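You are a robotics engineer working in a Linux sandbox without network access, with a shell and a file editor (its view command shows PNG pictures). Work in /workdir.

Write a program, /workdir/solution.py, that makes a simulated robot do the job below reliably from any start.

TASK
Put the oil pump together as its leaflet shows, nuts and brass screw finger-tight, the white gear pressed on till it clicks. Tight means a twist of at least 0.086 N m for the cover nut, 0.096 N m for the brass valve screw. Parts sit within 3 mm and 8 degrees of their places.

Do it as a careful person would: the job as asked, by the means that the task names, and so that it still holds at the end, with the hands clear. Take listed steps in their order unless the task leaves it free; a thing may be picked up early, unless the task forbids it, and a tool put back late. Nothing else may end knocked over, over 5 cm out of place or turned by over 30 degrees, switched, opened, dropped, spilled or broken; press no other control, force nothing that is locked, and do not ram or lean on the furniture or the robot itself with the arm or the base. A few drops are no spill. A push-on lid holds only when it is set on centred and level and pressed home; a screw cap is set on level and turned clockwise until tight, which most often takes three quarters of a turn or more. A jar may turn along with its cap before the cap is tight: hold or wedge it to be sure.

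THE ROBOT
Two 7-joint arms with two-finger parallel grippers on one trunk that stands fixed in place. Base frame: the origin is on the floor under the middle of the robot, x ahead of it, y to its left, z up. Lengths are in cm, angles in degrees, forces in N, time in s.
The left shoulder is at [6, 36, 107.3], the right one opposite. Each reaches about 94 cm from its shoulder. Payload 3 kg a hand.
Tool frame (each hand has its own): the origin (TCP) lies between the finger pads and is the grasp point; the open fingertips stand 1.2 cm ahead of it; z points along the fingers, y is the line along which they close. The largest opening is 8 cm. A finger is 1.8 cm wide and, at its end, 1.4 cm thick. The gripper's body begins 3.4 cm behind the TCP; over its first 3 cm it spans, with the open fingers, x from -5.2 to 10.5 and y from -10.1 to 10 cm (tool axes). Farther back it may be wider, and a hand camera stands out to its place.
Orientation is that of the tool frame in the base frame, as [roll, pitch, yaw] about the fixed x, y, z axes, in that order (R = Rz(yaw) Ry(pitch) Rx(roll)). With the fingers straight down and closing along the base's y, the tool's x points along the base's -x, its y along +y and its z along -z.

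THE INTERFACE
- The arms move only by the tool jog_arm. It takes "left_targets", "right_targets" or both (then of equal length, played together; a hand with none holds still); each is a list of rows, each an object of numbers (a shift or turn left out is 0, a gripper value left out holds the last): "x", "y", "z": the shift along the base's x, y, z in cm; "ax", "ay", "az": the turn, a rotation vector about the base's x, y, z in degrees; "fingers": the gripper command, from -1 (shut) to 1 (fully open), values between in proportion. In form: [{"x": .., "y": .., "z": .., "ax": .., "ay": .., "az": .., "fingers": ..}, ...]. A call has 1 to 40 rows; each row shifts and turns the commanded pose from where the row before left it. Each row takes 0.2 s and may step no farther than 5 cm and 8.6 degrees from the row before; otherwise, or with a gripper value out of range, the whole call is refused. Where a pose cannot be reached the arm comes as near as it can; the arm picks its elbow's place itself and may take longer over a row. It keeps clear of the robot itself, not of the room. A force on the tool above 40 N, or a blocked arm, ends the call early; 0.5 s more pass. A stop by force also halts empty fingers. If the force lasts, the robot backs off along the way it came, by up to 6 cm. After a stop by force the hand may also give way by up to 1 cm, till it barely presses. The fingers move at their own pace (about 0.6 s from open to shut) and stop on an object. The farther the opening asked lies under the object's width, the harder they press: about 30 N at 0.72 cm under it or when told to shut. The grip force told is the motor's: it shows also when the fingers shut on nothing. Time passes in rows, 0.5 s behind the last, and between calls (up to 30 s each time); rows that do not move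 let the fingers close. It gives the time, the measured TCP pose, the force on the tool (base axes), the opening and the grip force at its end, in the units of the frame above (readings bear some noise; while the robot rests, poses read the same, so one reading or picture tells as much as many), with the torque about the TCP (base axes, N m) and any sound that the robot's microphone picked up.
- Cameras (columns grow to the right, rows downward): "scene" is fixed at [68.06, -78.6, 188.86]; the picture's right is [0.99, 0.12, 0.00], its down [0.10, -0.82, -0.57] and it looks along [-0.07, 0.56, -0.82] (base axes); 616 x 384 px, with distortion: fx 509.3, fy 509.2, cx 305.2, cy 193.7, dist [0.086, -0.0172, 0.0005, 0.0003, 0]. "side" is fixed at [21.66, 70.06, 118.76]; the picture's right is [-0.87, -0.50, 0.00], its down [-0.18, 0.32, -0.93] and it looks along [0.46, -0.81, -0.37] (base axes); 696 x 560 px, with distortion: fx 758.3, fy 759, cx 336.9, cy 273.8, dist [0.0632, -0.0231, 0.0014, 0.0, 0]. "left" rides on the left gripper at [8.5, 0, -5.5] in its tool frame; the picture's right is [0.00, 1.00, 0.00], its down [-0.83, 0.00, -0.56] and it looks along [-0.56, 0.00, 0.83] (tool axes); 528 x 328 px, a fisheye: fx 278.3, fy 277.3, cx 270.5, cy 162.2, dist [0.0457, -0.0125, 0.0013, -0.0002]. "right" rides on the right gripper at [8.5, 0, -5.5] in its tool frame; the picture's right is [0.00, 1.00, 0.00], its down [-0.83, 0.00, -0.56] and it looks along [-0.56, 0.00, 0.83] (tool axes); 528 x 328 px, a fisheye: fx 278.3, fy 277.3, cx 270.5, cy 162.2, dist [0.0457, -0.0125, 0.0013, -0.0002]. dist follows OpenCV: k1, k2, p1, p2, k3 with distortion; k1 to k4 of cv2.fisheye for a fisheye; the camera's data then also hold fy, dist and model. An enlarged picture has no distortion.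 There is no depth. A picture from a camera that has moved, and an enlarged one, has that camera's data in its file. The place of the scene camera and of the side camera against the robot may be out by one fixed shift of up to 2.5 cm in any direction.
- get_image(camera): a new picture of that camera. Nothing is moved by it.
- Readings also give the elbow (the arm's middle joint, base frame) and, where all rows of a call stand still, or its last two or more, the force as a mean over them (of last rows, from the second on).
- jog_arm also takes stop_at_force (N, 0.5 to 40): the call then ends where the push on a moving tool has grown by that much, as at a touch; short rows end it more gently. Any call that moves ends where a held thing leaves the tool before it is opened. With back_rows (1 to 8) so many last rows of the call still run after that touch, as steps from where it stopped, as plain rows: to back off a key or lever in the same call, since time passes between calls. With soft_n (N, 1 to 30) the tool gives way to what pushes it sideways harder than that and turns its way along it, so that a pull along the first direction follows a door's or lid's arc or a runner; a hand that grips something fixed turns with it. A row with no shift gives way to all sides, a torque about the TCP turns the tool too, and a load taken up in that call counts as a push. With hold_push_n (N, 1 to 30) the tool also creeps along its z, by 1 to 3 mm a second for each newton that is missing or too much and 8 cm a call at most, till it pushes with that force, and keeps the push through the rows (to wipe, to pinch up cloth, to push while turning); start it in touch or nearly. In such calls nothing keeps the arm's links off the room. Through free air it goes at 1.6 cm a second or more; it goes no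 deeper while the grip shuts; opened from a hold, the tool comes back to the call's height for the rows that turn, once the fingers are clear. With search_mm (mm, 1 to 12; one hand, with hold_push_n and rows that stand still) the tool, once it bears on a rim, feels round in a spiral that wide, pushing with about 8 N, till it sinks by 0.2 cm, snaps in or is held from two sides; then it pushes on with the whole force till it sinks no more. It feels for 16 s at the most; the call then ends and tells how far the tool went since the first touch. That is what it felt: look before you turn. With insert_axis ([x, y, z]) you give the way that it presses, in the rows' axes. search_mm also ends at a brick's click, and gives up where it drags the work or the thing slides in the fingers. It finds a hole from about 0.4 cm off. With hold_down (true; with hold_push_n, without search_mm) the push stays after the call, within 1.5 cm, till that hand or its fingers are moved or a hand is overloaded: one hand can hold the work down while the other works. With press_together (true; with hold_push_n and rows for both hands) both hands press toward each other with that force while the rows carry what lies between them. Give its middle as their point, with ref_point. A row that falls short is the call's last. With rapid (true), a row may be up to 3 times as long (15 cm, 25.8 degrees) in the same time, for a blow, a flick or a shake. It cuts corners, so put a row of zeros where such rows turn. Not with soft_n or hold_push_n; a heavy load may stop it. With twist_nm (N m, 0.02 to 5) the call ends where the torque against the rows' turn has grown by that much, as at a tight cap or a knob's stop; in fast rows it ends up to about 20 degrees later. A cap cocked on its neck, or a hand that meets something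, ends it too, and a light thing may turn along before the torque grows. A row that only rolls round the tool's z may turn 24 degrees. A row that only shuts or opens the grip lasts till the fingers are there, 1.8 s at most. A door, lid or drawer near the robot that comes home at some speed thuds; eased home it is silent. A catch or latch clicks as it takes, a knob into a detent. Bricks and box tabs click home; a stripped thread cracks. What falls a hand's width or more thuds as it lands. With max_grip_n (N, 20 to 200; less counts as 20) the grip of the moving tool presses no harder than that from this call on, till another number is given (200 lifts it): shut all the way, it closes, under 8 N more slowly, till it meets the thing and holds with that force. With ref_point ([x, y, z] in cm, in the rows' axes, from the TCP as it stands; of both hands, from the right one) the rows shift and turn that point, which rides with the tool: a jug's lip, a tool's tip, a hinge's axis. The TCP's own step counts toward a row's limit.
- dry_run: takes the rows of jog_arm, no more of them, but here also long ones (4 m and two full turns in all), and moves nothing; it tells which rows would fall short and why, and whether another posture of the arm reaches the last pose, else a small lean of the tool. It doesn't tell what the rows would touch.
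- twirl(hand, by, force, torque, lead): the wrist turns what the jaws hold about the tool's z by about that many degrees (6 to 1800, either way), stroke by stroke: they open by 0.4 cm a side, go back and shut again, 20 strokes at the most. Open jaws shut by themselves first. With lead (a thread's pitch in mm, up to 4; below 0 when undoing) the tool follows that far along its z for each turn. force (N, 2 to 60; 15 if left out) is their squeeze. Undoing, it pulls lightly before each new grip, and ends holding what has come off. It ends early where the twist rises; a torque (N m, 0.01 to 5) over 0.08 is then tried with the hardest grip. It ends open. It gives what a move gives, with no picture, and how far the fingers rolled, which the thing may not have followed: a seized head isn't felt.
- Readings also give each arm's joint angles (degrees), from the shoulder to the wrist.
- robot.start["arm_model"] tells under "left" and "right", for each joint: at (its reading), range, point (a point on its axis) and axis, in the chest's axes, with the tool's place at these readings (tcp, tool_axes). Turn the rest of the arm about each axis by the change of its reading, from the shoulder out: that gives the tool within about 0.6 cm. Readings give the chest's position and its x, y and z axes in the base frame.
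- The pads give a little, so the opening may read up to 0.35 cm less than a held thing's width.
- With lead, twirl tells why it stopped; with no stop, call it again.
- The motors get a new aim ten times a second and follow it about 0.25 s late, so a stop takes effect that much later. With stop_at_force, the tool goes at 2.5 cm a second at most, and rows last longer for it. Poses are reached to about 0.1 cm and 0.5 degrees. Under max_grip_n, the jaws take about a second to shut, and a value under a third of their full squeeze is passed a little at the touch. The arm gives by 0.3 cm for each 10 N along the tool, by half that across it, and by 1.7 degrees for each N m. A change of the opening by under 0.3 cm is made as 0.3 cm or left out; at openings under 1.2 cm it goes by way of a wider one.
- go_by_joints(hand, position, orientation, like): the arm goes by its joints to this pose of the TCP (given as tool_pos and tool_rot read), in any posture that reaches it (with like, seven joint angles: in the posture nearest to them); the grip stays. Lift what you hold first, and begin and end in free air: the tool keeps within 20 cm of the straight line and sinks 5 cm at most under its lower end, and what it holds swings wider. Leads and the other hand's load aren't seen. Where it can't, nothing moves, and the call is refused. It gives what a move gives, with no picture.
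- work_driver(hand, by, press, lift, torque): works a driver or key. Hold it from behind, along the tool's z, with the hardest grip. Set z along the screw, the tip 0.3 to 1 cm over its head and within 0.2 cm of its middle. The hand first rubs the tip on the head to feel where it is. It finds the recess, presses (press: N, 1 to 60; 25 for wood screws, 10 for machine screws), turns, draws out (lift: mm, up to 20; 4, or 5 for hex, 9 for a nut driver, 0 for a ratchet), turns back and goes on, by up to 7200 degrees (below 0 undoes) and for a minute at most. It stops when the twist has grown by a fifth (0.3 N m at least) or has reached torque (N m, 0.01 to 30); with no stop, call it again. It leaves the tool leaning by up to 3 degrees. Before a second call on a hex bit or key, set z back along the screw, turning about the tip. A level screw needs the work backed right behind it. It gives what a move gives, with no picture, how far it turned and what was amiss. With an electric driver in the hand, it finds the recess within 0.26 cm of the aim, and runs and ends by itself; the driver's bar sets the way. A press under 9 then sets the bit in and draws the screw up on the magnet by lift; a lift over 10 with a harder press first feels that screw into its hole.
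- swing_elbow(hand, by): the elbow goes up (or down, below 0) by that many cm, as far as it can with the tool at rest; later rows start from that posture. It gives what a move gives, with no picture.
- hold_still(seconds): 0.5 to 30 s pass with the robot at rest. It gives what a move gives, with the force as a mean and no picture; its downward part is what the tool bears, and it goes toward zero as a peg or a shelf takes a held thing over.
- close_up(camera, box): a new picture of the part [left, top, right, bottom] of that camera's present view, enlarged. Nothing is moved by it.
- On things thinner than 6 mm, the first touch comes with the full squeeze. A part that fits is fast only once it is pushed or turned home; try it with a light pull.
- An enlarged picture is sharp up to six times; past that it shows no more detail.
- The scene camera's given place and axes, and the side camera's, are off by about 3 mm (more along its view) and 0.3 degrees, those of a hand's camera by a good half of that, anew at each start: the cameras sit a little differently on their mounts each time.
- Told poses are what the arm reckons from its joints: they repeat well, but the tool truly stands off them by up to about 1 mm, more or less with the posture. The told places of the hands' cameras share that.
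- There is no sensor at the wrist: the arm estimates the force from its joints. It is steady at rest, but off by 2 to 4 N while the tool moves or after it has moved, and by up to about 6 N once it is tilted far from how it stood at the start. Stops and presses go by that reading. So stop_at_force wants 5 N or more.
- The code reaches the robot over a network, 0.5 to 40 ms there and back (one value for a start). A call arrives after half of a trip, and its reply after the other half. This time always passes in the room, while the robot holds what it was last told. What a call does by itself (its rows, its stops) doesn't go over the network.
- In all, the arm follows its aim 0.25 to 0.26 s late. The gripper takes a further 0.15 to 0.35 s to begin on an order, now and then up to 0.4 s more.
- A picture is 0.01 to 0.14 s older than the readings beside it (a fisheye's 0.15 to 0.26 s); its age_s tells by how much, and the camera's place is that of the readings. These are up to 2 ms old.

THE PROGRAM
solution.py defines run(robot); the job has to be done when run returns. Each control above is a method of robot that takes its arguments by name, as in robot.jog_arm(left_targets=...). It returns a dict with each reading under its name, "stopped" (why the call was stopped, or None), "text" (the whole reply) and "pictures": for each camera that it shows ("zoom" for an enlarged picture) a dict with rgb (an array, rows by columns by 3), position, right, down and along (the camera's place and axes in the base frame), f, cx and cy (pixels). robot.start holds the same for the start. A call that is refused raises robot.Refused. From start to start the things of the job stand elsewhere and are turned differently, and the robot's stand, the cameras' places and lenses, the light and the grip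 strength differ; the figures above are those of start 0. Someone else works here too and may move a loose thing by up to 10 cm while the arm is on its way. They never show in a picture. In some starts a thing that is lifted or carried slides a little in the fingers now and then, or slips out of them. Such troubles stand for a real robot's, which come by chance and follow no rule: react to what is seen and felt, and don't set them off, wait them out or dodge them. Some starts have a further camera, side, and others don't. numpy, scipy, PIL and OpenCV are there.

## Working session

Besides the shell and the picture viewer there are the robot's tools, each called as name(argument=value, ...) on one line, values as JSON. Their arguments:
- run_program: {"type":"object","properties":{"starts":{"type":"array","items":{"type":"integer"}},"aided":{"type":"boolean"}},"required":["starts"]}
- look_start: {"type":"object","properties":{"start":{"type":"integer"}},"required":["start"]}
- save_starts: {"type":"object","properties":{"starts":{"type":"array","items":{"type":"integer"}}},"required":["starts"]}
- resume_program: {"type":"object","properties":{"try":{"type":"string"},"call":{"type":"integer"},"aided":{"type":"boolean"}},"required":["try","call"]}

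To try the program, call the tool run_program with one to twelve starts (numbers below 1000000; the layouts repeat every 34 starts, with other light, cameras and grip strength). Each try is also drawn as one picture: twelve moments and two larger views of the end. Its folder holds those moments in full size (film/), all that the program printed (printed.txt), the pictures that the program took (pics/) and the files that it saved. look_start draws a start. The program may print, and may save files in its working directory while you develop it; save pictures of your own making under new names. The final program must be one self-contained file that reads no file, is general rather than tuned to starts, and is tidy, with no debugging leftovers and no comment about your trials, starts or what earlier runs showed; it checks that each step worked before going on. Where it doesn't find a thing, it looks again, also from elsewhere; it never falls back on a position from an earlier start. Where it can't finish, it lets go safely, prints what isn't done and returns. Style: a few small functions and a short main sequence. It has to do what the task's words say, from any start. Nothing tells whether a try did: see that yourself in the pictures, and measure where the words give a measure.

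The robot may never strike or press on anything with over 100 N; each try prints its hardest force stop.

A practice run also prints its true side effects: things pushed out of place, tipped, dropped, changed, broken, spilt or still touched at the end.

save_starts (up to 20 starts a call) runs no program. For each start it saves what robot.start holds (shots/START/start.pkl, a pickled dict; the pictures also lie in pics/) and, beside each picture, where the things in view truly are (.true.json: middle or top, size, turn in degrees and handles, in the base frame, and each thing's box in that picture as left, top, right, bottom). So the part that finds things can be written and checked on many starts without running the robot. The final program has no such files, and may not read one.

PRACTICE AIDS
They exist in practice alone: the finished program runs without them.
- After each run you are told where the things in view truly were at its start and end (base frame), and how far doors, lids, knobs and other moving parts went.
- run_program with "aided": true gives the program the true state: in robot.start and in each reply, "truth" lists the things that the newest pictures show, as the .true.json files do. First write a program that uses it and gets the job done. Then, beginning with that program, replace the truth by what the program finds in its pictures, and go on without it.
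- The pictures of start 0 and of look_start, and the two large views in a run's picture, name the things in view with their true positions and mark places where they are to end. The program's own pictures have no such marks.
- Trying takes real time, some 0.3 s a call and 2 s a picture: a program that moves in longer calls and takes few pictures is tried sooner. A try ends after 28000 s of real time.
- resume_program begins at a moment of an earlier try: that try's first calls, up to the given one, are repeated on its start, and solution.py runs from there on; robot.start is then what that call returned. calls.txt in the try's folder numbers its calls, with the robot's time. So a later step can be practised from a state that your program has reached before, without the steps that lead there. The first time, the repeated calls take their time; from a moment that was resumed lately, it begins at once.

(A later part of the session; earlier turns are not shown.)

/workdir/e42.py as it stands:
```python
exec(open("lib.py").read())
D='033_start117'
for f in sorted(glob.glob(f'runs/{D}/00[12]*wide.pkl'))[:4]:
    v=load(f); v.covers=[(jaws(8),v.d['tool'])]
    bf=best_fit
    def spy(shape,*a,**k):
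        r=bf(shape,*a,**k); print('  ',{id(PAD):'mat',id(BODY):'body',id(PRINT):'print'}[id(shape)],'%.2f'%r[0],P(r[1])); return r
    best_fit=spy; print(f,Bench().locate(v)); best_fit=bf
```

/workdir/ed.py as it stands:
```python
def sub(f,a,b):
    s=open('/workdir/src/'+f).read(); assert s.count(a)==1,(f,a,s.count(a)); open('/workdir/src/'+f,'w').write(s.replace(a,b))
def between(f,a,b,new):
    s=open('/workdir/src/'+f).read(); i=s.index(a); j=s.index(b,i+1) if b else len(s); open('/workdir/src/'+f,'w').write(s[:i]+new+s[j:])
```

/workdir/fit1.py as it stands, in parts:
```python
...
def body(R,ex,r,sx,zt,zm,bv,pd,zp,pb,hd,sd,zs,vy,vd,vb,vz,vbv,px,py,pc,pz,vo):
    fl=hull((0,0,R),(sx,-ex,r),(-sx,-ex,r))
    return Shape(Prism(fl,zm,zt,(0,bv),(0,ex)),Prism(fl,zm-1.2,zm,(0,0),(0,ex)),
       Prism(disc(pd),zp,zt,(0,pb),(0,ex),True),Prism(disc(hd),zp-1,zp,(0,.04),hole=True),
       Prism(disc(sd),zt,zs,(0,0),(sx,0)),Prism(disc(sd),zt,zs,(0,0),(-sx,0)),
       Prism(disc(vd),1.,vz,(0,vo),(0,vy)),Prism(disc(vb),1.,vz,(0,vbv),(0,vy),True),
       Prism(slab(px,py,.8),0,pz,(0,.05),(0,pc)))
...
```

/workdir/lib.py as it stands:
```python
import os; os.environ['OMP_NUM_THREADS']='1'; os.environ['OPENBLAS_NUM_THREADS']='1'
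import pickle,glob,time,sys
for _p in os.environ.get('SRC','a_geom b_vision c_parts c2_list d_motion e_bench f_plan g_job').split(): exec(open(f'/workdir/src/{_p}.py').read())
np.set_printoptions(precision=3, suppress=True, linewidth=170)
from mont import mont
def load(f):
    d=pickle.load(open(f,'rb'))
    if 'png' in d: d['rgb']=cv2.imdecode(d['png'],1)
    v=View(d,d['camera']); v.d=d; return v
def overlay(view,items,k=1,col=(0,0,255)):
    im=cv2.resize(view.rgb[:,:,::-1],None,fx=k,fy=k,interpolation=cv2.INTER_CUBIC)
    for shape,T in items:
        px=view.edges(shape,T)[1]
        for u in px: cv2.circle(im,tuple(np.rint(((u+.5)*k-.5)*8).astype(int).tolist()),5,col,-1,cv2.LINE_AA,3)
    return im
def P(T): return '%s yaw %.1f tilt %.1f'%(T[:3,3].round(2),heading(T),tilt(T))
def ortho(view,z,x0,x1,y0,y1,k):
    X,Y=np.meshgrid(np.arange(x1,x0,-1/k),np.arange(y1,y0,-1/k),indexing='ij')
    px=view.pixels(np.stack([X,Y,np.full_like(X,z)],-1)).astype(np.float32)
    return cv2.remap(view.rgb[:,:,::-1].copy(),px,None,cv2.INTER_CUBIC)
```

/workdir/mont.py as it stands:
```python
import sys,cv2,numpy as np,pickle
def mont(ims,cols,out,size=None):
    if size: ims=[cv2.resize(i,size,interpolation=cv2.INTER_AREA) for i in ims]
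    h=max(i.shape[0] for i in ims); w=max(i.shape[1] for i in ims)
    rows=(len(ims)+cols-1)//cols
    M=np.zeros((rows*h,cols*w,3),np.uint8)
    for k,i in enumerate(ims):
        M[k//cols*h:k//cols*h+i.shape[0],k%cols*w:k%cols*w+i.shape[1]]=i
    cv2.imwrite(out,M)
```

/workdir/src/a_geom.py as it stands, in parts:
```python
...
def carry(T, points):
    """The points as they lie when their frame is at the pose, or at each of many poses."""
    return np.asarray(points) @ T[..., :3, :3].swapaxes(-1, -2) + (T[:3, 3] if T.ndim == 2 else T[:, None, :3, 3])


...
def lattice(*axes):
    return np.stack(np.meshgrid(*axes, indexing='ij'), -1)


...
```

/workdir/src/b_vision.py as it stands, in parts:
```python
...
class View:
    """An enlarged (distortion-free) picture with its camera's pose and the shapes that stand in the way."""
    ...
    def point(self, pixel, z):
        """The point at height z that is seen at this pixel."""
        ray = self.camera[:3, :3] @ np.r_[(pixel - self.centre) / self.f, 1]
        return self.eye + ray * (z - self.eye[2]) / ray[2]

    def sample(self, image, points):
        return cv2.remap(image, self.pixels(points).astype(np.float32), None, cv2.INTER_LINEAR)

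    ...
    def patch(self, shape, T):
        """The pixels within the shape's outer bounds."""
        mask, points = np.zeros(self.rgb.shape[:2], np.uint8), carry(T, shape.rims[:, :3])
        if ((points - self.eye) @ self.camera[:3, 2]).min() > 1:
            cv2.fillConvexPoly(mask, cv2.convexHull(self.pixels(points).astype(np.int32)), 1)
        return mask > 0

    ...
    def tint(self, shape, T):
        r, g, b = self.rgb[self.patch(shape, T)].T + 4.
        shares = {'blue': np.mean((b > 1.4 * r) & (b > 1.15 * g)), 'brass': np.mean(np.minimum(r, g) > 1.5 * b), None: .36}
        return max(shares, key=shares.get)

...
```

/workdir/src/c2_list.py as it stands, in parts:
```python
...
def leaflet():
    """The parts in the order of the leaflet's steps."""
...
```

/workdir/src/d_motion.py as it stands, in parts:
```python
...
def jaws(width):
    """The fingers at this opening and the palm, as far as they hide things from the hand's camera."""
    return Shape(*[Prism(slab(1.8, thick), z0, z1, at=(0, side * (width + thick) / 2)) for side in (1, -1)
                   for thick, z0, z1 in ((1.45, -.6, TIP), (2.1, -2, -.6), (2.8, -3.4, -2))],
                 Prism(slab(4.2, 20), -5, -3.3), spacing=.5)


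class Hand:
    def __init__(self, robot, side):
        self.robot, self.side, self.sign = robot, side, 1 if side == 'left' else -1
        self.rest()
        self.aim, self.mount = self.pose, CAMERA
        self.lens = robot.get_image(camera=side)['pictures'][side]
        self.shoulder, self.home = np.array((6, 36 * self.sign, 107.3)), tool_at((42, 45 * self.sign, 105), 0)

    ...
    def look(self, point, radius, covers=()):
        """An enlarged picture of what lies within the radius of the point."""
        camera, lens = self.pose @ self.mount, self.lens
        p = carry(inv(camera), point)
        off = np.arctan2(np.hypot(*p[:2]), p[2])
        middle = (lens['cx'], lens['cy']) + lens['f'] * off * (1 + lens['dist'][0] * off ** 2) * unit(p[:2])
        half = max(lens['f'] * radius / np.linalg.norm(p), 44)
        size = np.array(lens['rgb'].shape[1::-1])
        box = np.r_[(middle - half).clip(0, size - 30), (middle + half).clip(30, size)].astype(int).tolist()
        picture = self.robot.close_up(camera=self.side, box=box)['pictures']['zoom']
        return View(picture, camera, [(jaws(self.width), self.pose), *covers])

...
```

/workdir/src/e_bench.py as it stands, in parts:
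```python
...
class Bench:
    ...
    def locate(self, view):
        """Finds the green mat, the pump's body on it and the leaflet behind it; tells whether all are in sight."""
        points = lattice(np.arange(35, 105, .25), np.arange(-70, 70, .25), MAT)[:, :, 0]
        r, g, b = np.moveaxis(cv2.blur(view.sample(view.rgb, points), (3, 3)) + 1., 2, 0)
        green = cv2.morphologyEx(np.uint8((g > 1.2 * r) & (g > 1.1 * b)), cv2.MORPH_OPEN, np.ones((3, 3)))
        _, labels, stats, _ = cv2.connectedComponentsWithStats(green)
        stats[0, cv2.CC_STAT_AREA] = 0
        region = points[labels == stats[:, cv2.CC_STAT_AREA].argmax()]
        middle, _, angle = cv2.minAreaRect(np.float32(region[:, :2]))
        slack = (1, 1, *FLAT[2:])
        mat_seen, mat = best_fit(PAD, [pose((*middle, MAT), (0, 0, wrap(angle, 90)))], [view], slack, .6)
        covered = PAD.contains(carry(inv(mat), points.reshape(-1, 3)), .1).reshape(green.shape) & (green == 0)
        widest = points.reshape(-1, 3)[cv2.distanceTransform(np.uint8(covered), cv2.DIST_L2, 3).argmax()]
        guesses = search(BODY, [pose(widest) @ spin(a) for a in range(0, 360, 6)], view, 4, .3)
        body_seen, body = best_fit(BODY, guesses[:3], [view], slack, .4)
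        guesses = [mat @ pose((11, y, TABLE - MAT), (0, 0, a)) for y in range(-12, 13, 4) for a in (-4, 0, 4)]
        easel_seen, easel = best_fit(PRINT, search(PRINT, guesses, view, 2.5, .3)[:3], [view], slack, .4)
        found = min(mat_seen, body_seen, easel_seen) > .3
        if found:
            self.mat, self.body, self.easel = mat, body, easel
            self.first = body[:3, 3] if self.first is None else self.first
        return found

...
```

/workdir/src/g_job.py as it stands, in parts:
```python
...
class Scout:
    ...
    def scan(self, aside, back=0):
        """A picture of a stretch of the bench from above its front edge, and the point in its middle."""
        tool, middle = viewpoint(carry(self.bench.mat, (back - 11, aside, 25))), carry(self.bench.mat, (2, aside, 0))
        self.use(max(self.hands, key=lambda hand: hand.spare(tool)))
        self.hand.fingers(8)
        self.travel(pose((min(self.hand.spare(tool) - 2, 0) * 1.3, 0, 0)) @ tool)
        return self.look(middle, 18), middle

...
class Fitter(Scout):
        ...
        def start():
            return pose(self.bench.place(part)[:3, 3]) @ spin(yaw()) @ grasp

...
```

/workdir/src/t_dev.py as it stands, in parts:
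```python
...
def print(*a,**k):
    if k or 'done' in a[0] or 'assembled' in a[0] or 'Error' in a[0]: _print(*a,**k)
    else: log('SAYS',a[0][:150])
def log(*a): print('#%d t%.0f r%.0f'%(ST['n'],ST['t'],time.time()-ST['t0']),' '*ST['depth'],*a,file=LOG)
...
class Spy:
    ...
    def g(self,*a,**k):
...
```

```bash
cd /workdir && python3 - <<'E'
import pickle, numpy as np
np.set_printoptions(precision=2,suppress=True,linewidth=170)
d=pickle.load(open('/workdir/shots/0/start.pkl','rb'))
for s in ('left','right'):
    m=d['arm_model'][s]
    for k,v in m.items(): print(s,k,np.array(v).tolist())
E
grep -l "arm_model" *.py src/*.py; grep -h STAGE runs/03*/log.txt runs/02[5-9]*/log.txt | sed -E 's/ +/ /g' | cut -c1-150 | head -20
```

```text
left at [10.31, 12.58, 5.21, 109.52, -1.4, 58.01, 16.01]
left range [[-164.0, 164.0], [-99.0, 99.0], [-164.0, 164.0], [6.0, 174.0], [-164.0, 164.0], [-33.0, 179.0], [-209.0, 119.0]]
left point [[6.0, 36.0, 0.0], [6.0, 36.0, 0.0], [12.77, 34.77, 30.84], [20.53, 32.6, 29.05], [56.06, 22.54, 15.67], [56.06, 22.54, 15.67], [64.51, 20.11, 4.96]]
left axis [[0.0, 0.0, -1.0], [0.1789, 0.9839, 0.0], [-0.2143, 0.039, -0.976], [0.2654, 0.9639, -0.0198], [-0.8144, 0.2351, 0.5305], [0.278, 0.9606, 0.001], [0.0006, -0.0012, 1.0]]
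left slides [False, False, False, False, False, False, False]
left tcp [64.5, 20.12, -5.04]
left tool_axes [[-1.0, 0.0023, 0.0006], [0.0023, 1.0, 0.0012], [-0.0006, 0.0012, -1.0]]
right at [11.68, -10.47, 5.0, 132.13, 1.03, 58.26, 16.07]
right range [[-164.0, 164.0], [-99.0, 99.0], [-164.0, 164.0], [6.0, 174.0], [-164.0, 164.0], [-33.0, 179.0], [-209.0, 119.0]]
right point [[6.0, -36.0, 0.0], [6.0, -36.0, 0.0], [0.38, -37.16, 31.07], [8.15, -34.82, 32.57], [43.67, -24.45, 19.41], [43.67, -24.45, 19.41], [52.14, -22.02, 8.72]]
right axis [[0.0, 0.0, 1.0], [-0.2025, 0.9793, 0.0], [-0.178, -0.0368, 0.9833], [-0.2855, 0.9582, -0.0158], [0.8178, 0.235, -0.5254], [-0.2765, 0.961, -0.0005], [0.0009, -0.0002, -1.0]]
right slides [False, False, False, False, False, False, False]
right tcp [52.15, -22.03, -1.28]
right tool_axes [[-1.0, 0.0003, -0.0009], [0.0003, 1.0, -0.0002], [0.0009, -0.0002, -1.0]]
#305 t507 r851 plan 49.7 right STAGE t90 w1.7 [ 83.83 -36. 75.91] y151 l12 > [ 72.44 -24.04 77.18] y0 l15 margin 7
#318 t536 r871 plan 22.7 right STAGE t20 w1.7 [ 72.12 -24.12 76.76] y0 l25 > [ 72.54 -21.42 76.62] y-90 l45 margin 7
#321 t542 r878 plan 37.8 right STAGE t90 w1.7 [ 72.38 -23.96 76.82] y1 l7 > [ 72.96 -23.84 76.8 ] y-0 l5 margin 7
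#332 t562 r892 plan 22.6 right STAGE t20 w1.7 [ 72.11 -23.85 76.71] y0 l35 > [ 72.53 -24.25 76.68] y-90 l35 margin 7
#335 t566 r899 plan 37.9 right STAGE t90 w1.7 [ 72.56 -24.09 76.8 ] y2 l7 > [ 72.94 -23.84 76.8 ] y0 l5 margin 7
#346 t587 r913 plan 22.6 right STAGE t20 w1.7 [ 72.08 -23.84 76.73] y0 l35 > [ 72.52 -24.25 76.68] y-90 l35 margin 7
#349 t592 r920 plan 37.8 right STAGE t90 w1.7 [ 72.6 -23.86 76.8 ] y-1 l7 > [ 72.91 -23.84 76.8 ] y0 l5 margin 7
#440 t708 r1089 plan 38.8 right STAGE t90 w1.7 [ 72.55 -23.9 76.79] y0 l8 > [ 72.94 -24.02 76.8 ] y0 l5 margin 7
#452 t732 r1106 plan 23.9 right STAGE t20 w1.7 [ 72.2 -23.93 76.82] y-0 l25 > [ 72.52 -24.6 76.62] y-90 l45 margin 7
#455 t737 r1112 plan 39.1 right STAGE t90 w1.7 [ 72.42 -23.97 77.05] y-2 l7 > [ 72.96 -24.02 77.05] y0 l5 margin 7
#467 t758 r1128 plan 23.1 right STAGE t20 w1.7 [ 72.11 -24.04 76.91] y-0 l25 > [ 72.51 -24.6 76.62] y-90 l45 margin 7
#470 t763 r1135 plan 39.0 right STAGE t90 w1.7 [ 72.51 -24.07 76.82] y-1 l7 > [ 72.99 -24.02 76.8 ] y0 l5 margin 7
#482 t785 r1151 plan 23.4 right STAGE t20 w1.7 [ 72.19 -23.99 76.8 ] y-0 l25 > [ 72.57 -21.6 76.62] y-90 l45 margin 7
#485 t789 r1157 plan 38.9 right STAGE t90 w1.7 [ 72.55 -23.93 76.8 ] y1 l7 > [ 72.93 -24.02 76.8 ] y-0 l5 margin 7
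#572 t932 r1328 plan 40.0 right STAGE t95 w1.7 [ 72.62 -24.01 76.68] y-0 l12 > [ 72.8 -24.03 76.79] y-0 l5 margin 7
#584 t954 r1344 plan 25.1 right STAGE t20 w1.7 [ 72.05 -23.99 76.75] y0 l30 > [ 72.51 -21.61 76.62] y-90 l45 margin 7
#587 t959 r1350 plan 39.4 right STAGE t90 w1.7 [ 72.58 -23.97 76.82] y1 l7 > [ 73.06 -24.03 76.8 ] y0 l5 margin 7
#599 t980 r1368 plan 23.0 right STAGE t20 w1.7 [ 72.28 -24.12 76.8 ] y-0 l25 > [ 72.64 -24.61 76.62] y-90 l45 margin 7
#602 t985 r1375 plan 24.3 right STAGE t20 w1.7 [ 72.03 -23.72 76.77] y0 l27 > [ 72.59 -23.44 76.62] y90 l45 margin 7
#353 t595 r911 plan 37.4 left STAGE t90 w1.7 [55.73 -1.03 75.7 ] y3 l6 > [63.82 17.21 76.8 ] y0 l5 margin 7
```

```bash
cd /workdir && rm -rf src_old6 && cp -r src src_old6 && python3 - <<'E'
from ed import *
sub('e_bench.py',"""        _, labels, stats, _ = cv2.connectedComponentsWithStats(green)
        stats[0, cv2.CC_STAT_AREA] = 0
        region = points[labels == stats[:, cv2.CC_STAT_AREA].argmax()]
""","""        labels = green * cv2.connectedComponents(cv2.dilate(green, np.ones((1, 61))))[1]    # joined across the pump
        region = points[labels == np.bincount(labels[green > 0], minlength=1).argmax()]
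""")
E
python3 e42.py
cat > e43.py <<'E'
exec(open("lib.py").read())
import re
for D in sorted(glob.glob('runs/03[1-3]_*')+glob.glob('runs/028_*')):
    f=sorted(glob.glob(f'{D}/00*wide.pkl'))
    if not f: continue
    v=load(f[0]); v.covers=[(jaws(8),v.d['tool'])]
    b=Bench(); ok=b.locate(v)
    if not ok: print(D,'FAIL'); continue
    p=carry(b.mat,lattice(np.arange(-9,9,.5),np.arange(-29,29,.5),0)[:,:,0]); c=v.sample(v.rgb,p).reshape(-1,3)+1.
    m=np.median(c,0); print(D[5:],m,'g/r %.2f g/b %.2f'%(m[1]/m[0],m[1]/m[2]),'pct',np.percentile(c[:,1]/c[:,0],25).round(2),np.percentile(c[:,1]/c[:,2],25).round(2),b.mat[:2,3].round(1),b.body[:2,3].round(1))
E
python3 e43.py
```

```text
   mat 0.80 [77.39  5.05 75.19] yaw -0.1 tilt 0.1
   body 0.65 [80.49  5.73 75.19] yaw -1.1 tilt 0.1
   print 0.71 [88.23  4.87 73.98] yaw 0.2 tilt 0.1
runs/033_start117/0014_1_wide.pkl True
   mat 0.79 [77.4   5.   75.19] yaw 0.1 tilt 0.1
   body 0.64 [80.38  5.84 75.2 ] yaw -0.4 tilt 0.0
   print 0.68 [88.15  4.85 73.98] yaw 0.6 tilt 0.1
runs/033_start117/0017_2_wide.pkl True
   mat 0.83 [77.37  4.95 75.2 ] yaw -0.1 tilt 0.1
   body 0.62 [80.5   5.65 75.19] yaw -0.9 tilt 0.1
   print 0.60 [88.18  4.84 73.98] yaw 0.3 tilt 0.1
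runs/033_start117/0019_3_wide.pkl True
   mat 0.78 [77.41  5.05 75.19] yaw 0.0 tilt 0.1
   body 0.63 [80.44  5.76 75.2 ] yaw -1.0 tilt 0.1
   print 0.64 [88.24  4.85 73.98] yaw 0.5 tilt 0.1
runs/033_start117/0022_4_wide.pkl True
028_start35 [ 79. 108.  84.] g/r 1.37 g/b 1.29 pct 1.13 1.23 [72.3 -5. ] [75.2 -4.2]
028_start36 [70. 94. 73.] g/r 1.34 g/b 1.29 pct 1.13 1.26 [77.3  5. ] [80.4  5.7]
028_start49 [ 76. 108.  86.] g/r 1.42 g/b 1.26 pct 1.23 1.22 [77.4  4.9] [80.3  5.6]
028_start52 [ 86. 123.  95.] g/r 1.43 g/b 1.29 pct 1.34 1.26 [ 77.3 -15. ] [ 80.1 -14.1]
028_start53 [ 75. 103.  78.] g/r 1.37 g/b 1.32 pct 1.26 1.29 [72.6 -5.1] [75.6 -4.3]
028_start58 [62. 92. 75.] g/r 1.48 g/b 1.23 pct 1.3 1.19 [62.3 -5. ] [65.5 -4.2]
028_start64 [60. 87. 71.] g/r 1.45 g/b 1.23 pct 1.25 1.17 [77.4  0. ] [80.3  0.7]
028_start65 [ 71. 101.  80.] g/r 1.42 g/b 1.26 pct 1.16 1.2 [67.5 -5. ] [70.4 -4.2]
031_start100 [58. 85. 72.] g/r 1.47 g/b 1.18 pct 1.31 1.14 [77.7  5.1] [80.7  5.8]
031_start101 [62. 92. 78.] g/r 1.48 g/b 1.18 pct 1.27 1.14 [67.4 -4.9] [70.5 -4.2]
031_start102 [69. 94. 70.] g/r 1.36 g/b 1.34 pct 1.15 1.3 [72.6 -5. ] [75.5 -4.3]
031_start103 [ 80. 116.  98.] g/r 1.45 g/b 1.18 pct 1.23 1.13 [72.5 -5. ] [75.5 -4.2]
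031_start104 [69. 95. 76.] g/r 1.38 g/b 1.25 pct 1.16 1.22 [77.4  5. ] [80.4  5.6]
031_start49 [ 76. 108.  86.] g/r 1.42 g/b 1.26 pct 1.23 1.22 [77.3  4.9] [80.3  5.5]
031_start58 [62. 92. 75.] g/r 1.48 g/b 1.23 pct 1.31 1.19 [62.3 -5. ] [65.5 -4.2]
031_start65 [ 71. 101.  80.] g/r 1.42 g/b 1.26 pct 1.17 1.2 [67.5 -4.9] [70.4 -4.2]
032_start102 [65. 88. 66.] g/r 1.35 g/b 1.33 pct 1.15 1.3 [72.6 -5. ] [75.5 -4.2]
032_start104 [68. 95. 75.] g/r 1.40 g/b 1.27 pct 1.17 1.22 [77.5  5.1] [80.5  5.7]
032_start105 [ 84. 108.  80.] g/r 1.29 g/b 1.35 pct 1.04 1.29 [ 72.4 -10. ] [75.2 -9.2]
032_start106 [73. 96. 78.] g/r 1.32 g/b 1.23 pct 1.08 1.2 [67.7 -9.9] [70.7 -9.1]
032_start107 [ 76. 107.  83.] g/r 1.41 g/b 1.29 pct 1.17 1.24 [ 67.6 -15. ] [ 70.7 -14.2]
032_start108 [57. 82. 66.] g/r 1.44 g/b 1.24 pct 1.14 1.19 [67.5 -4.7] [70.5 -4. ]
032_start109 [ 72. 108.  85.] g/r 1.50 g/b 1.27 pct 1.22 1.2 [ 77.4 -15. ] [ 80.2 -14.2]
032_start58 [62. 92. 75.] g/r 1.48 g/b 1.23 pct 1.29 1.19 [62.4 -5. ] [65.5 -4.2]
033_start110 [63. 93. 77.] g/r 1.48 g/b 1.21 pct 1.23 1.15 [72.6 -4.8] [75.5 -4.1]
033_start111 [64. 90. 70.] g/r 1.41 g/b 1.29 pct 1.18 1.25 [67.2 -5. ] [70.4 -4.2]
033_start112 [ 77. 108.  87.] g/r 1.40 g/b 1.24 pct 1.15 1.18 [ 77.4 -10.1] [80.2 -9.2]
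033_start113 [ 84. 118.  95.] g/r 1.40 g/b 1.24 pct 1.18 1.19 [72.6 -5. ] [75.7 -4.3]
033_start114 [64. 90. 73.] g/r 1.41 g/b 1.23 pct 1.11 1.15 [67.5 -9.9] [70.5 -9.1]
033_start115 [ 76. 110.  88.] g/r 1.45 g/b 1.25 pct 1.23 1.21 [77.6 -9.9] [80.5 -9.1]
033_start116 [65. 91. 73.] g/r 1.40 g/b 1.25 pct 1.25 1.22 [67.6 -4.9] [70.6 -4.1]
033_start117 [70. 84. 58.] g/r 1.20 g/b 1.45 pct 1.03 1.4 [77.4  5. ] [80.5  5.7]
```

```bash
cd /workdir && ls runs/033_start117/pics | head -12; cat > e44.py <<'E'
exec(open("lib.py").read())
ims=[]
for D in sorted(glob.glob('runs/03[1-3]_*')):
    out=[D[5:]]
    for side in('left','right'):
        f=sorted(glob.glob(f'{D}/pics/*_{side}.png'))
        rgb=cv2.imread(f[-1])[:,:,::-1].astype(float)
        px=rgb.reshape(-1,3)+1; s=px.sum(1)
        w=np.median(px[(s>np.percentile(s,70))&(px.max(1)<250)],0); w/=w.mean()
        w2=np.exp(np.median(np.log(px/px.mean(1,keepdims=True)),0))
        fs=[x for x in sorted(glob.glob(f'{D}/00*scan.pkl')) if (pickle.load(open(x,'rb'))['tool'][1,3]>5)==(side=='left')]
        v=load(fs[-1] if side=='left' else fs[0]); q=v.rgb.reshape(-1,3)+1.; m=np.median(q[(q[:,1]**2>1.45*q[:,0]*q[:,2])&(q[:,1]>q[:,0])],0)
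        a,b=m/w,m/w2
        out.append('raw %.2f %.2f  bright %.2f %.2f  med %.2f %.2f |'%(m[1]/m[0],m[1]/m[2],a[1]/a[0],a[1]/a[2],b[1]/b[0],b[1]/b[2]))
        if '117' in D or '100' in D: ims+=[rgb[:,:,::-1].astype(np.uint8),v.rgb[:,:,::-1].copy()]
    print(*out)
mont(ims,4,'v/a.png',(400,300))
E
python3 e44.py
```

```text
000_left.json
000_left.png
000_right.json
000_right.png
000_scene.json
000_scene.png
000_side.json
000_side.png
002_left.json
002_left.png
004_right.json
004_right.png
031_start100 raw 1.39 1.17  bright 1.38 1.16  med 1.39 1.15 | raw 1.46 1.17  bright 1.49 1.15  med 1.44 1.14 |
031_start101 raw 1.45 1.19  bright 1.41 1.14  med 1.40 1.15 | raw 1.50 1.19  bright 1.48 1.14  med 1.45 1.15 |
031_start102 raw 1.37 1.32  bright 1.42 1.16  med 1.41 1.17 | raw 1.36 1.34  bright 1.46 1.15  med 1.45 1.14 |
031_start103 raw 1.43 1.18  bright 1.43 1.12  med 1.41 1.15 | raw 1.46 1.19  bright 1.47 1.14  med 1.43 1.15 |
031_start104 raw 1.45 1.27  bright 1.45 1.15  med 1.43 1.16 | raw 1.39 1.27  bright 1.48 1.15  med 1.45 1.15 |
031_start49 raw 1.38 1.26  bright 1.41 1.18  med 1.42 1.16 | raw 1.37 1.25  bright 1.39 1.12  med 1.38 1.13 |
031_start58 raw 1.40 1.25  bright 1.42 1.13  med 1.39 1.16 | raw 1.50 1.23  bright 1.48 1.14  med 1.46 1.15 |
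031_start65 raw 1.45 1.29  bright 1.46 1.17  med 1.44 1.18 | raw 1.43 1.27  bright 1.44 1.15  med 1.43 1.16 |
032_start102 raw 1.36 1.30  bright 1.42 1.15  med 1.41 1.15 | raw 1.35 1.33  bright 1.44 1.13  med 1.44 1.13 |
032_start104 raw 1.44 1.27  bright 1.44 1.15  med 1.42 1.16 | raw 1.39 1.27  bright 1.48 1.15  med 1.45 1.15 |
032_start105 raw 1.45 1.24  bright 1.44 1.15  med 1.42 1.16 | raw 1.27 1.34  bright 1.47 1.14  med 1.43 1.14 |
032_start106 raw 1.41 1.20  bright 1.43 1.16  med 1.41 1.17 | raw 1.31 1.24  bright 1.43 1.14  med 1.43 1.14 |
032_start107 raw 1.42 1.29  bright 1.43 1.16  med 1.41 1.17 | raw 1.42 1.30  bright 1.48 1.16  med 1.45 1.15 |
032_start108 raw 1.46 1.24  bright 1.44 1.16  med 1.42 1.17 | raw 1.45 1.25  bright 1.46 1.14  med 1.45 1.15 |
032_start109 raw 1.44 1.24  bright 1.44 1.13  med 1.41 1.16 | raw 1.49 1.27  bright 1.45 1.16  med 1.43 1.15 |
032_start58 raw 1.41 1.25  bright 1.42 1.14  med 1.40 1.16 | raw 1.48 1.23  bright 1.45 1.14  med 1.43 1.15 |
033_start110 raw 1.39 1.27  bright 1.43 1.16  med 1.42 1.17 | raw 1.46 1.21  bright 1.46 1.12  med 1.43 1.14 |
033_start111 raw 1.41 1.26  bright 1.44 1.14  med 1.42 1.15 | raw 1.39 1.28  bright 1.45 1.14  med 1.43 1.13 |
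033_start112 raw 1.42 1.22  bright 1.42 1.15  med 1.39 1.16 | raw 1.38 1.23  bright 1.48 1.14  med 1.42 1.15 |
033_start113 raw 1.39 1.27  bright 1.45 1.15  med 1.43 1.16 | raw 1.40 1.25  bright 1.46 1.14  med 1.44 1.16 |
033_start114 raw 1.47 1.20  bright 1.46 1.12  med 1.44 1.16 | raw 1.39 1.23  bright 1.44 1.15  med 1.42 1.16 |
033_start115 raw 1.34 1.31  bright 1.43 1.16  med 1.41 1.16 | raw 1.42 1.24  bright 1.48 1.12  med 1.43 1.12 |
033_start116 raw 1.40 1.25  bright 1.43 1.16  med 1.41 1.16 | raw 1.39 1.25  bright 1.46 1.14  med 1.43 1.14 |Traceback (most recent call last):
  File "/workdir/e44.py", line 12, in <module>
    v=load(fs[-1] if side=='left' else fs[0]); q=v.rgb.reshape(-1,3)+1.; m=np.median(q[(q[:,1]**2>1.45*q[:,0]*q[:,2])&(q[:,1]>q[:,0])],0)
           ~~^^^^
IndexError: list index out of range
```

View /workdir/v/a.png

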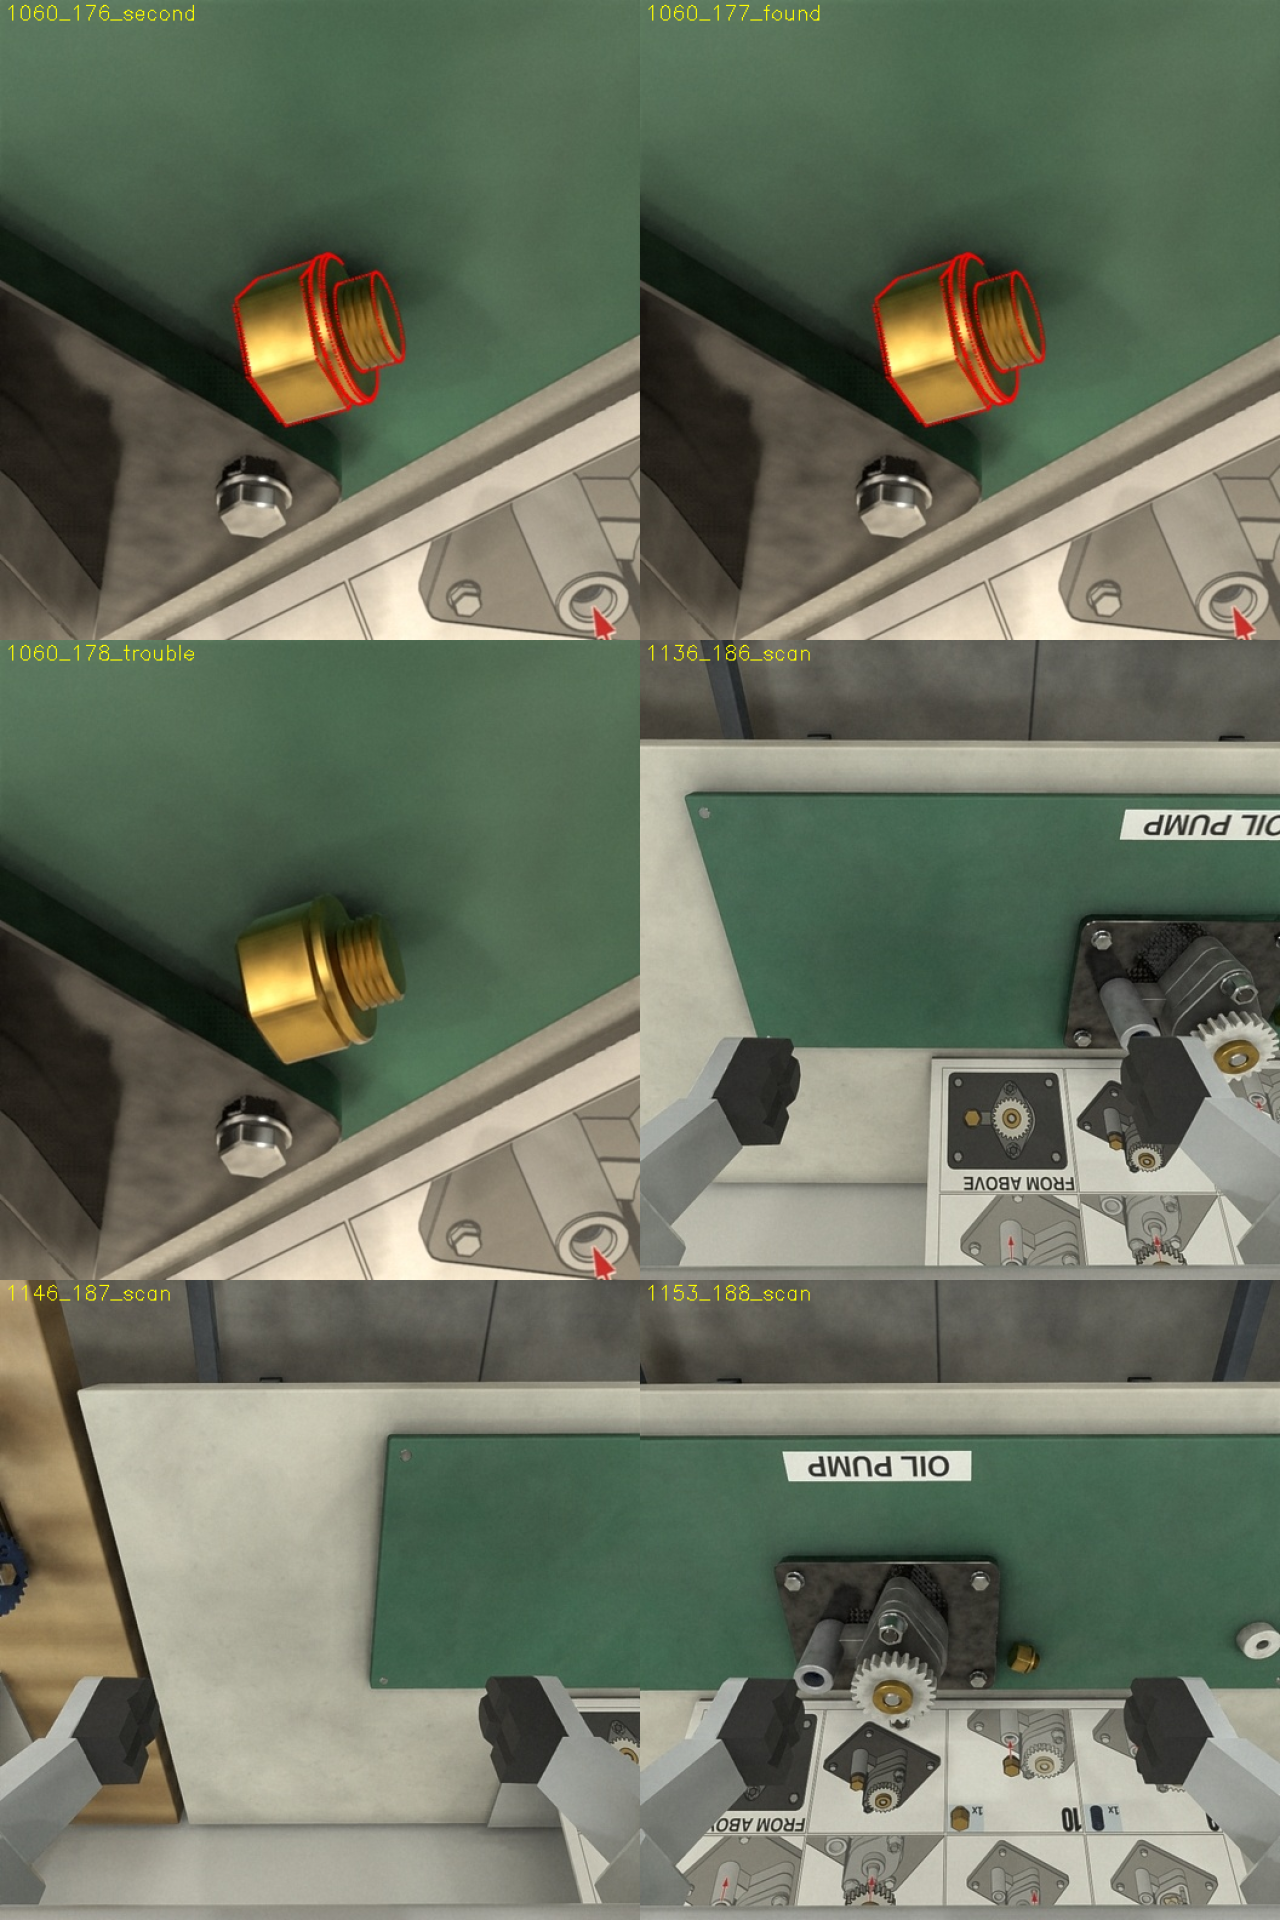

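```bash
cd /workdir && cat > e44.py <<'E'
exec(open("lib.py").read())
R=[]
for D in sorted(glob.glob('shots/*'))+sorted(glob.glob('runs/033_*')):
    for side in('left','right'):
        f=sorted(glob.glob(f'{D}/pics/*_{side}.png'))
        if not f: continue
        px=cv2.imread(f[0])[:,:,::-1].reshape(-1,3)+1.
        w=np.median(px/px.mean(1,keepdims=True),0)
        q=px/w; g=(q[:,1]>1.25*q[:,0])&(q[:,1]>1.05*q[:,2])
        m=np.median(q[g],0) if g.sum()>50 else np.ones(3)
        R.append((*w,m[1]/m[0],m[1]/m[2],g.mean())); 
        if '117' in D or not(1.36<R[-1][3]<1.5 and 1.1<R[-1][4]<1.2): print(D,side,np.round(R[-1],2))
R=np.array(R); print(len(R),R.min(0),R.mean(0),R.max(0))
E
python3 e44.py
```

```text
runs/033_start117 left [1.05 1.03 0.92 1.46 1.17 0.08]
runs/033_start117 right [1.2  1.   0.8  1.47 1.17 0.12]
84 [0.928 1.    0.796 1.403 1.137 0.02 ] [1.029 1.022 0.949 1.448 1.16  0.128] [1.203 1.041 1.044 1.497 1.189 0.221]
```

```bash
cd /workdir && python3 - <<'E'
from ed import *
sub('d_motion.py',"""        self.shoulder, self.home""","""        colours = self.lens['rgb'].reshape(-1, 3) + 1.
        self.white = np.median(colours / colours.mean(1, keepdims=True), 0)    # most of the room is grey
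        self.shoulder, self.home""")
sub('d_motion.py','''"""An enlarged picture of what lies within the radius of the point."""''','''"""An enlarged picture of what lies within the radius of the point, rid of the camera's colour cast."""''')
sub('d_motion.py',"""        return View(picture, camera,""","""        picture['rgb'] = np.uint8((picture['rgb'] / self.white).clip(0, 255))
        return View(picture, camera,""")
sub('b_vision.py',"(b > 1.4 * r) & (b > 1.15 * g)), 'brass': np.mean(np.minimum(r, g) > 1.5 * b)","(b > 1.5 * r) & (b > 1.23 * g)), 'brass': np.mean(np.minimum(r, g) > 1.4 * b)")
sub('e_bench.py',"(g > 1.2 * r) & (g > 1.1 * b)","(g > 1.22 * r) & (g > 1.04 * b)")
E
cat > e45.py <<'E'
exec(open("lib.py").read())
import re,collections
S=collections.defaultdict(list)
names=[p for p in leaflet()]
for D in sorted(glob.glob('runs/03[1-3]_*')):
    W={}
    for side in('left','right'):
        px=cv2.imread(sorted(glob.glob(f'{D}/pics/*_{side}.png'))[0])[:,:,::-1].reshape(-1,3)+1.; W[side]=np.median(px/px.mean(1,keepdims=True),0)
    for f in sorted(glob.glob(f'{D}/00*wide.pkl'))[:1]:
        v=load(f); v.covers=[(jaws(8),v.d['tool'])]; v.rgb=np.uint8((v.rgb/W['right']).clip(0,255)); b=Bench(); print(D[5:],b.locate(v),b.mat[:2,3].round(1),end=' | ')
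    fs=sorted(glob.glob(f'{D}/0[01]*found.pkl'),key=lambda f:int(f.split('/')[-1].split('_')[1]))[:10]
    if len(fs)<10 or len({f.split('/')[-1][:4] for f in fs})>1: continue
    for p,f in zip(names,fs):
        v=load(f); T=v.d['poses'][0]; side='left' if v.d['tool'][1,3]>5 else 'right'
        r,g,bl=(v.rgb/W[side]).clip(0,255)[v.patch(p.shape,T)].T+4
        S[p.name].append((np.mean((bl>1.5*r)&(bl>1.23*g)),np.mean(np.minimum(r,g)>1.4*bl)))
print()
for k,a in S.items(): a=np.array(a); print(k,'blue',a[:,0].min().round(2),a[:,0].max().round(2),'brass',a[:,1].min().round(2),a[:,1].max().round(2))
E
python3 e45.py
```

```text
031_start100 True [77.7  5.1] | 031_start101 True [67.4 -4.9] | 031_start102 True [72.6 -5. ] | 031_start103 True [72.5 -5. ] | 031_start104 True [77.4  5. ] | 031_start49 True [77.3  4.9] | 031_start58 True [62.2 -5. ] | 031_start65 True [67.5 -4.9] | 032_start102 True [72.6 -5. ] | 032_start104 True [77.5  5. ] | 032_start105 True [ 72.4 -10. ] | 032_start106 True [67.7 -9.9] | 032_start107 True [ 67.6 -15. ] | 032_start108 True [67.5 -4.7] | 032_start109 True [ 77.4 -15. ] | 032_start58 True [62.5 -5. ] | 033_start110 True [72.6 -4.8] | 033_start111 True [67.3 -5. ] | 033_start112 True [ 77.4 -10.1] | 033_start113 True [72.6 -5. ] | 033_start114 True [67.5 -9.9] | 033_start115 True [77.6 -9.9] | 033_start116 True [67.6 -4.9] | 033_start117 True [77.4  5.1] | 
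outer rotor blue 0.0 0.0 brass 0.0 0.01
inner rotor blue 0.0 0.0 brass 0.7 0.91
shaft blue 0.0 0.01 brass 0.0 0.02
cover blue 0.0 0.0 brass 0.0 0.0
cover nut blue 0.0 0.0 brass 0.0 0.01
drive gear blue 0.0 0.0 brass 0.17 0.22
relief plunger blue 0.0 0.0 brass 0.0 0.0
relief spring blue 0.52 0.95 brass 0.0 0.0
valve screw blue 0.0 0.0 brass 0.51 0.96
```

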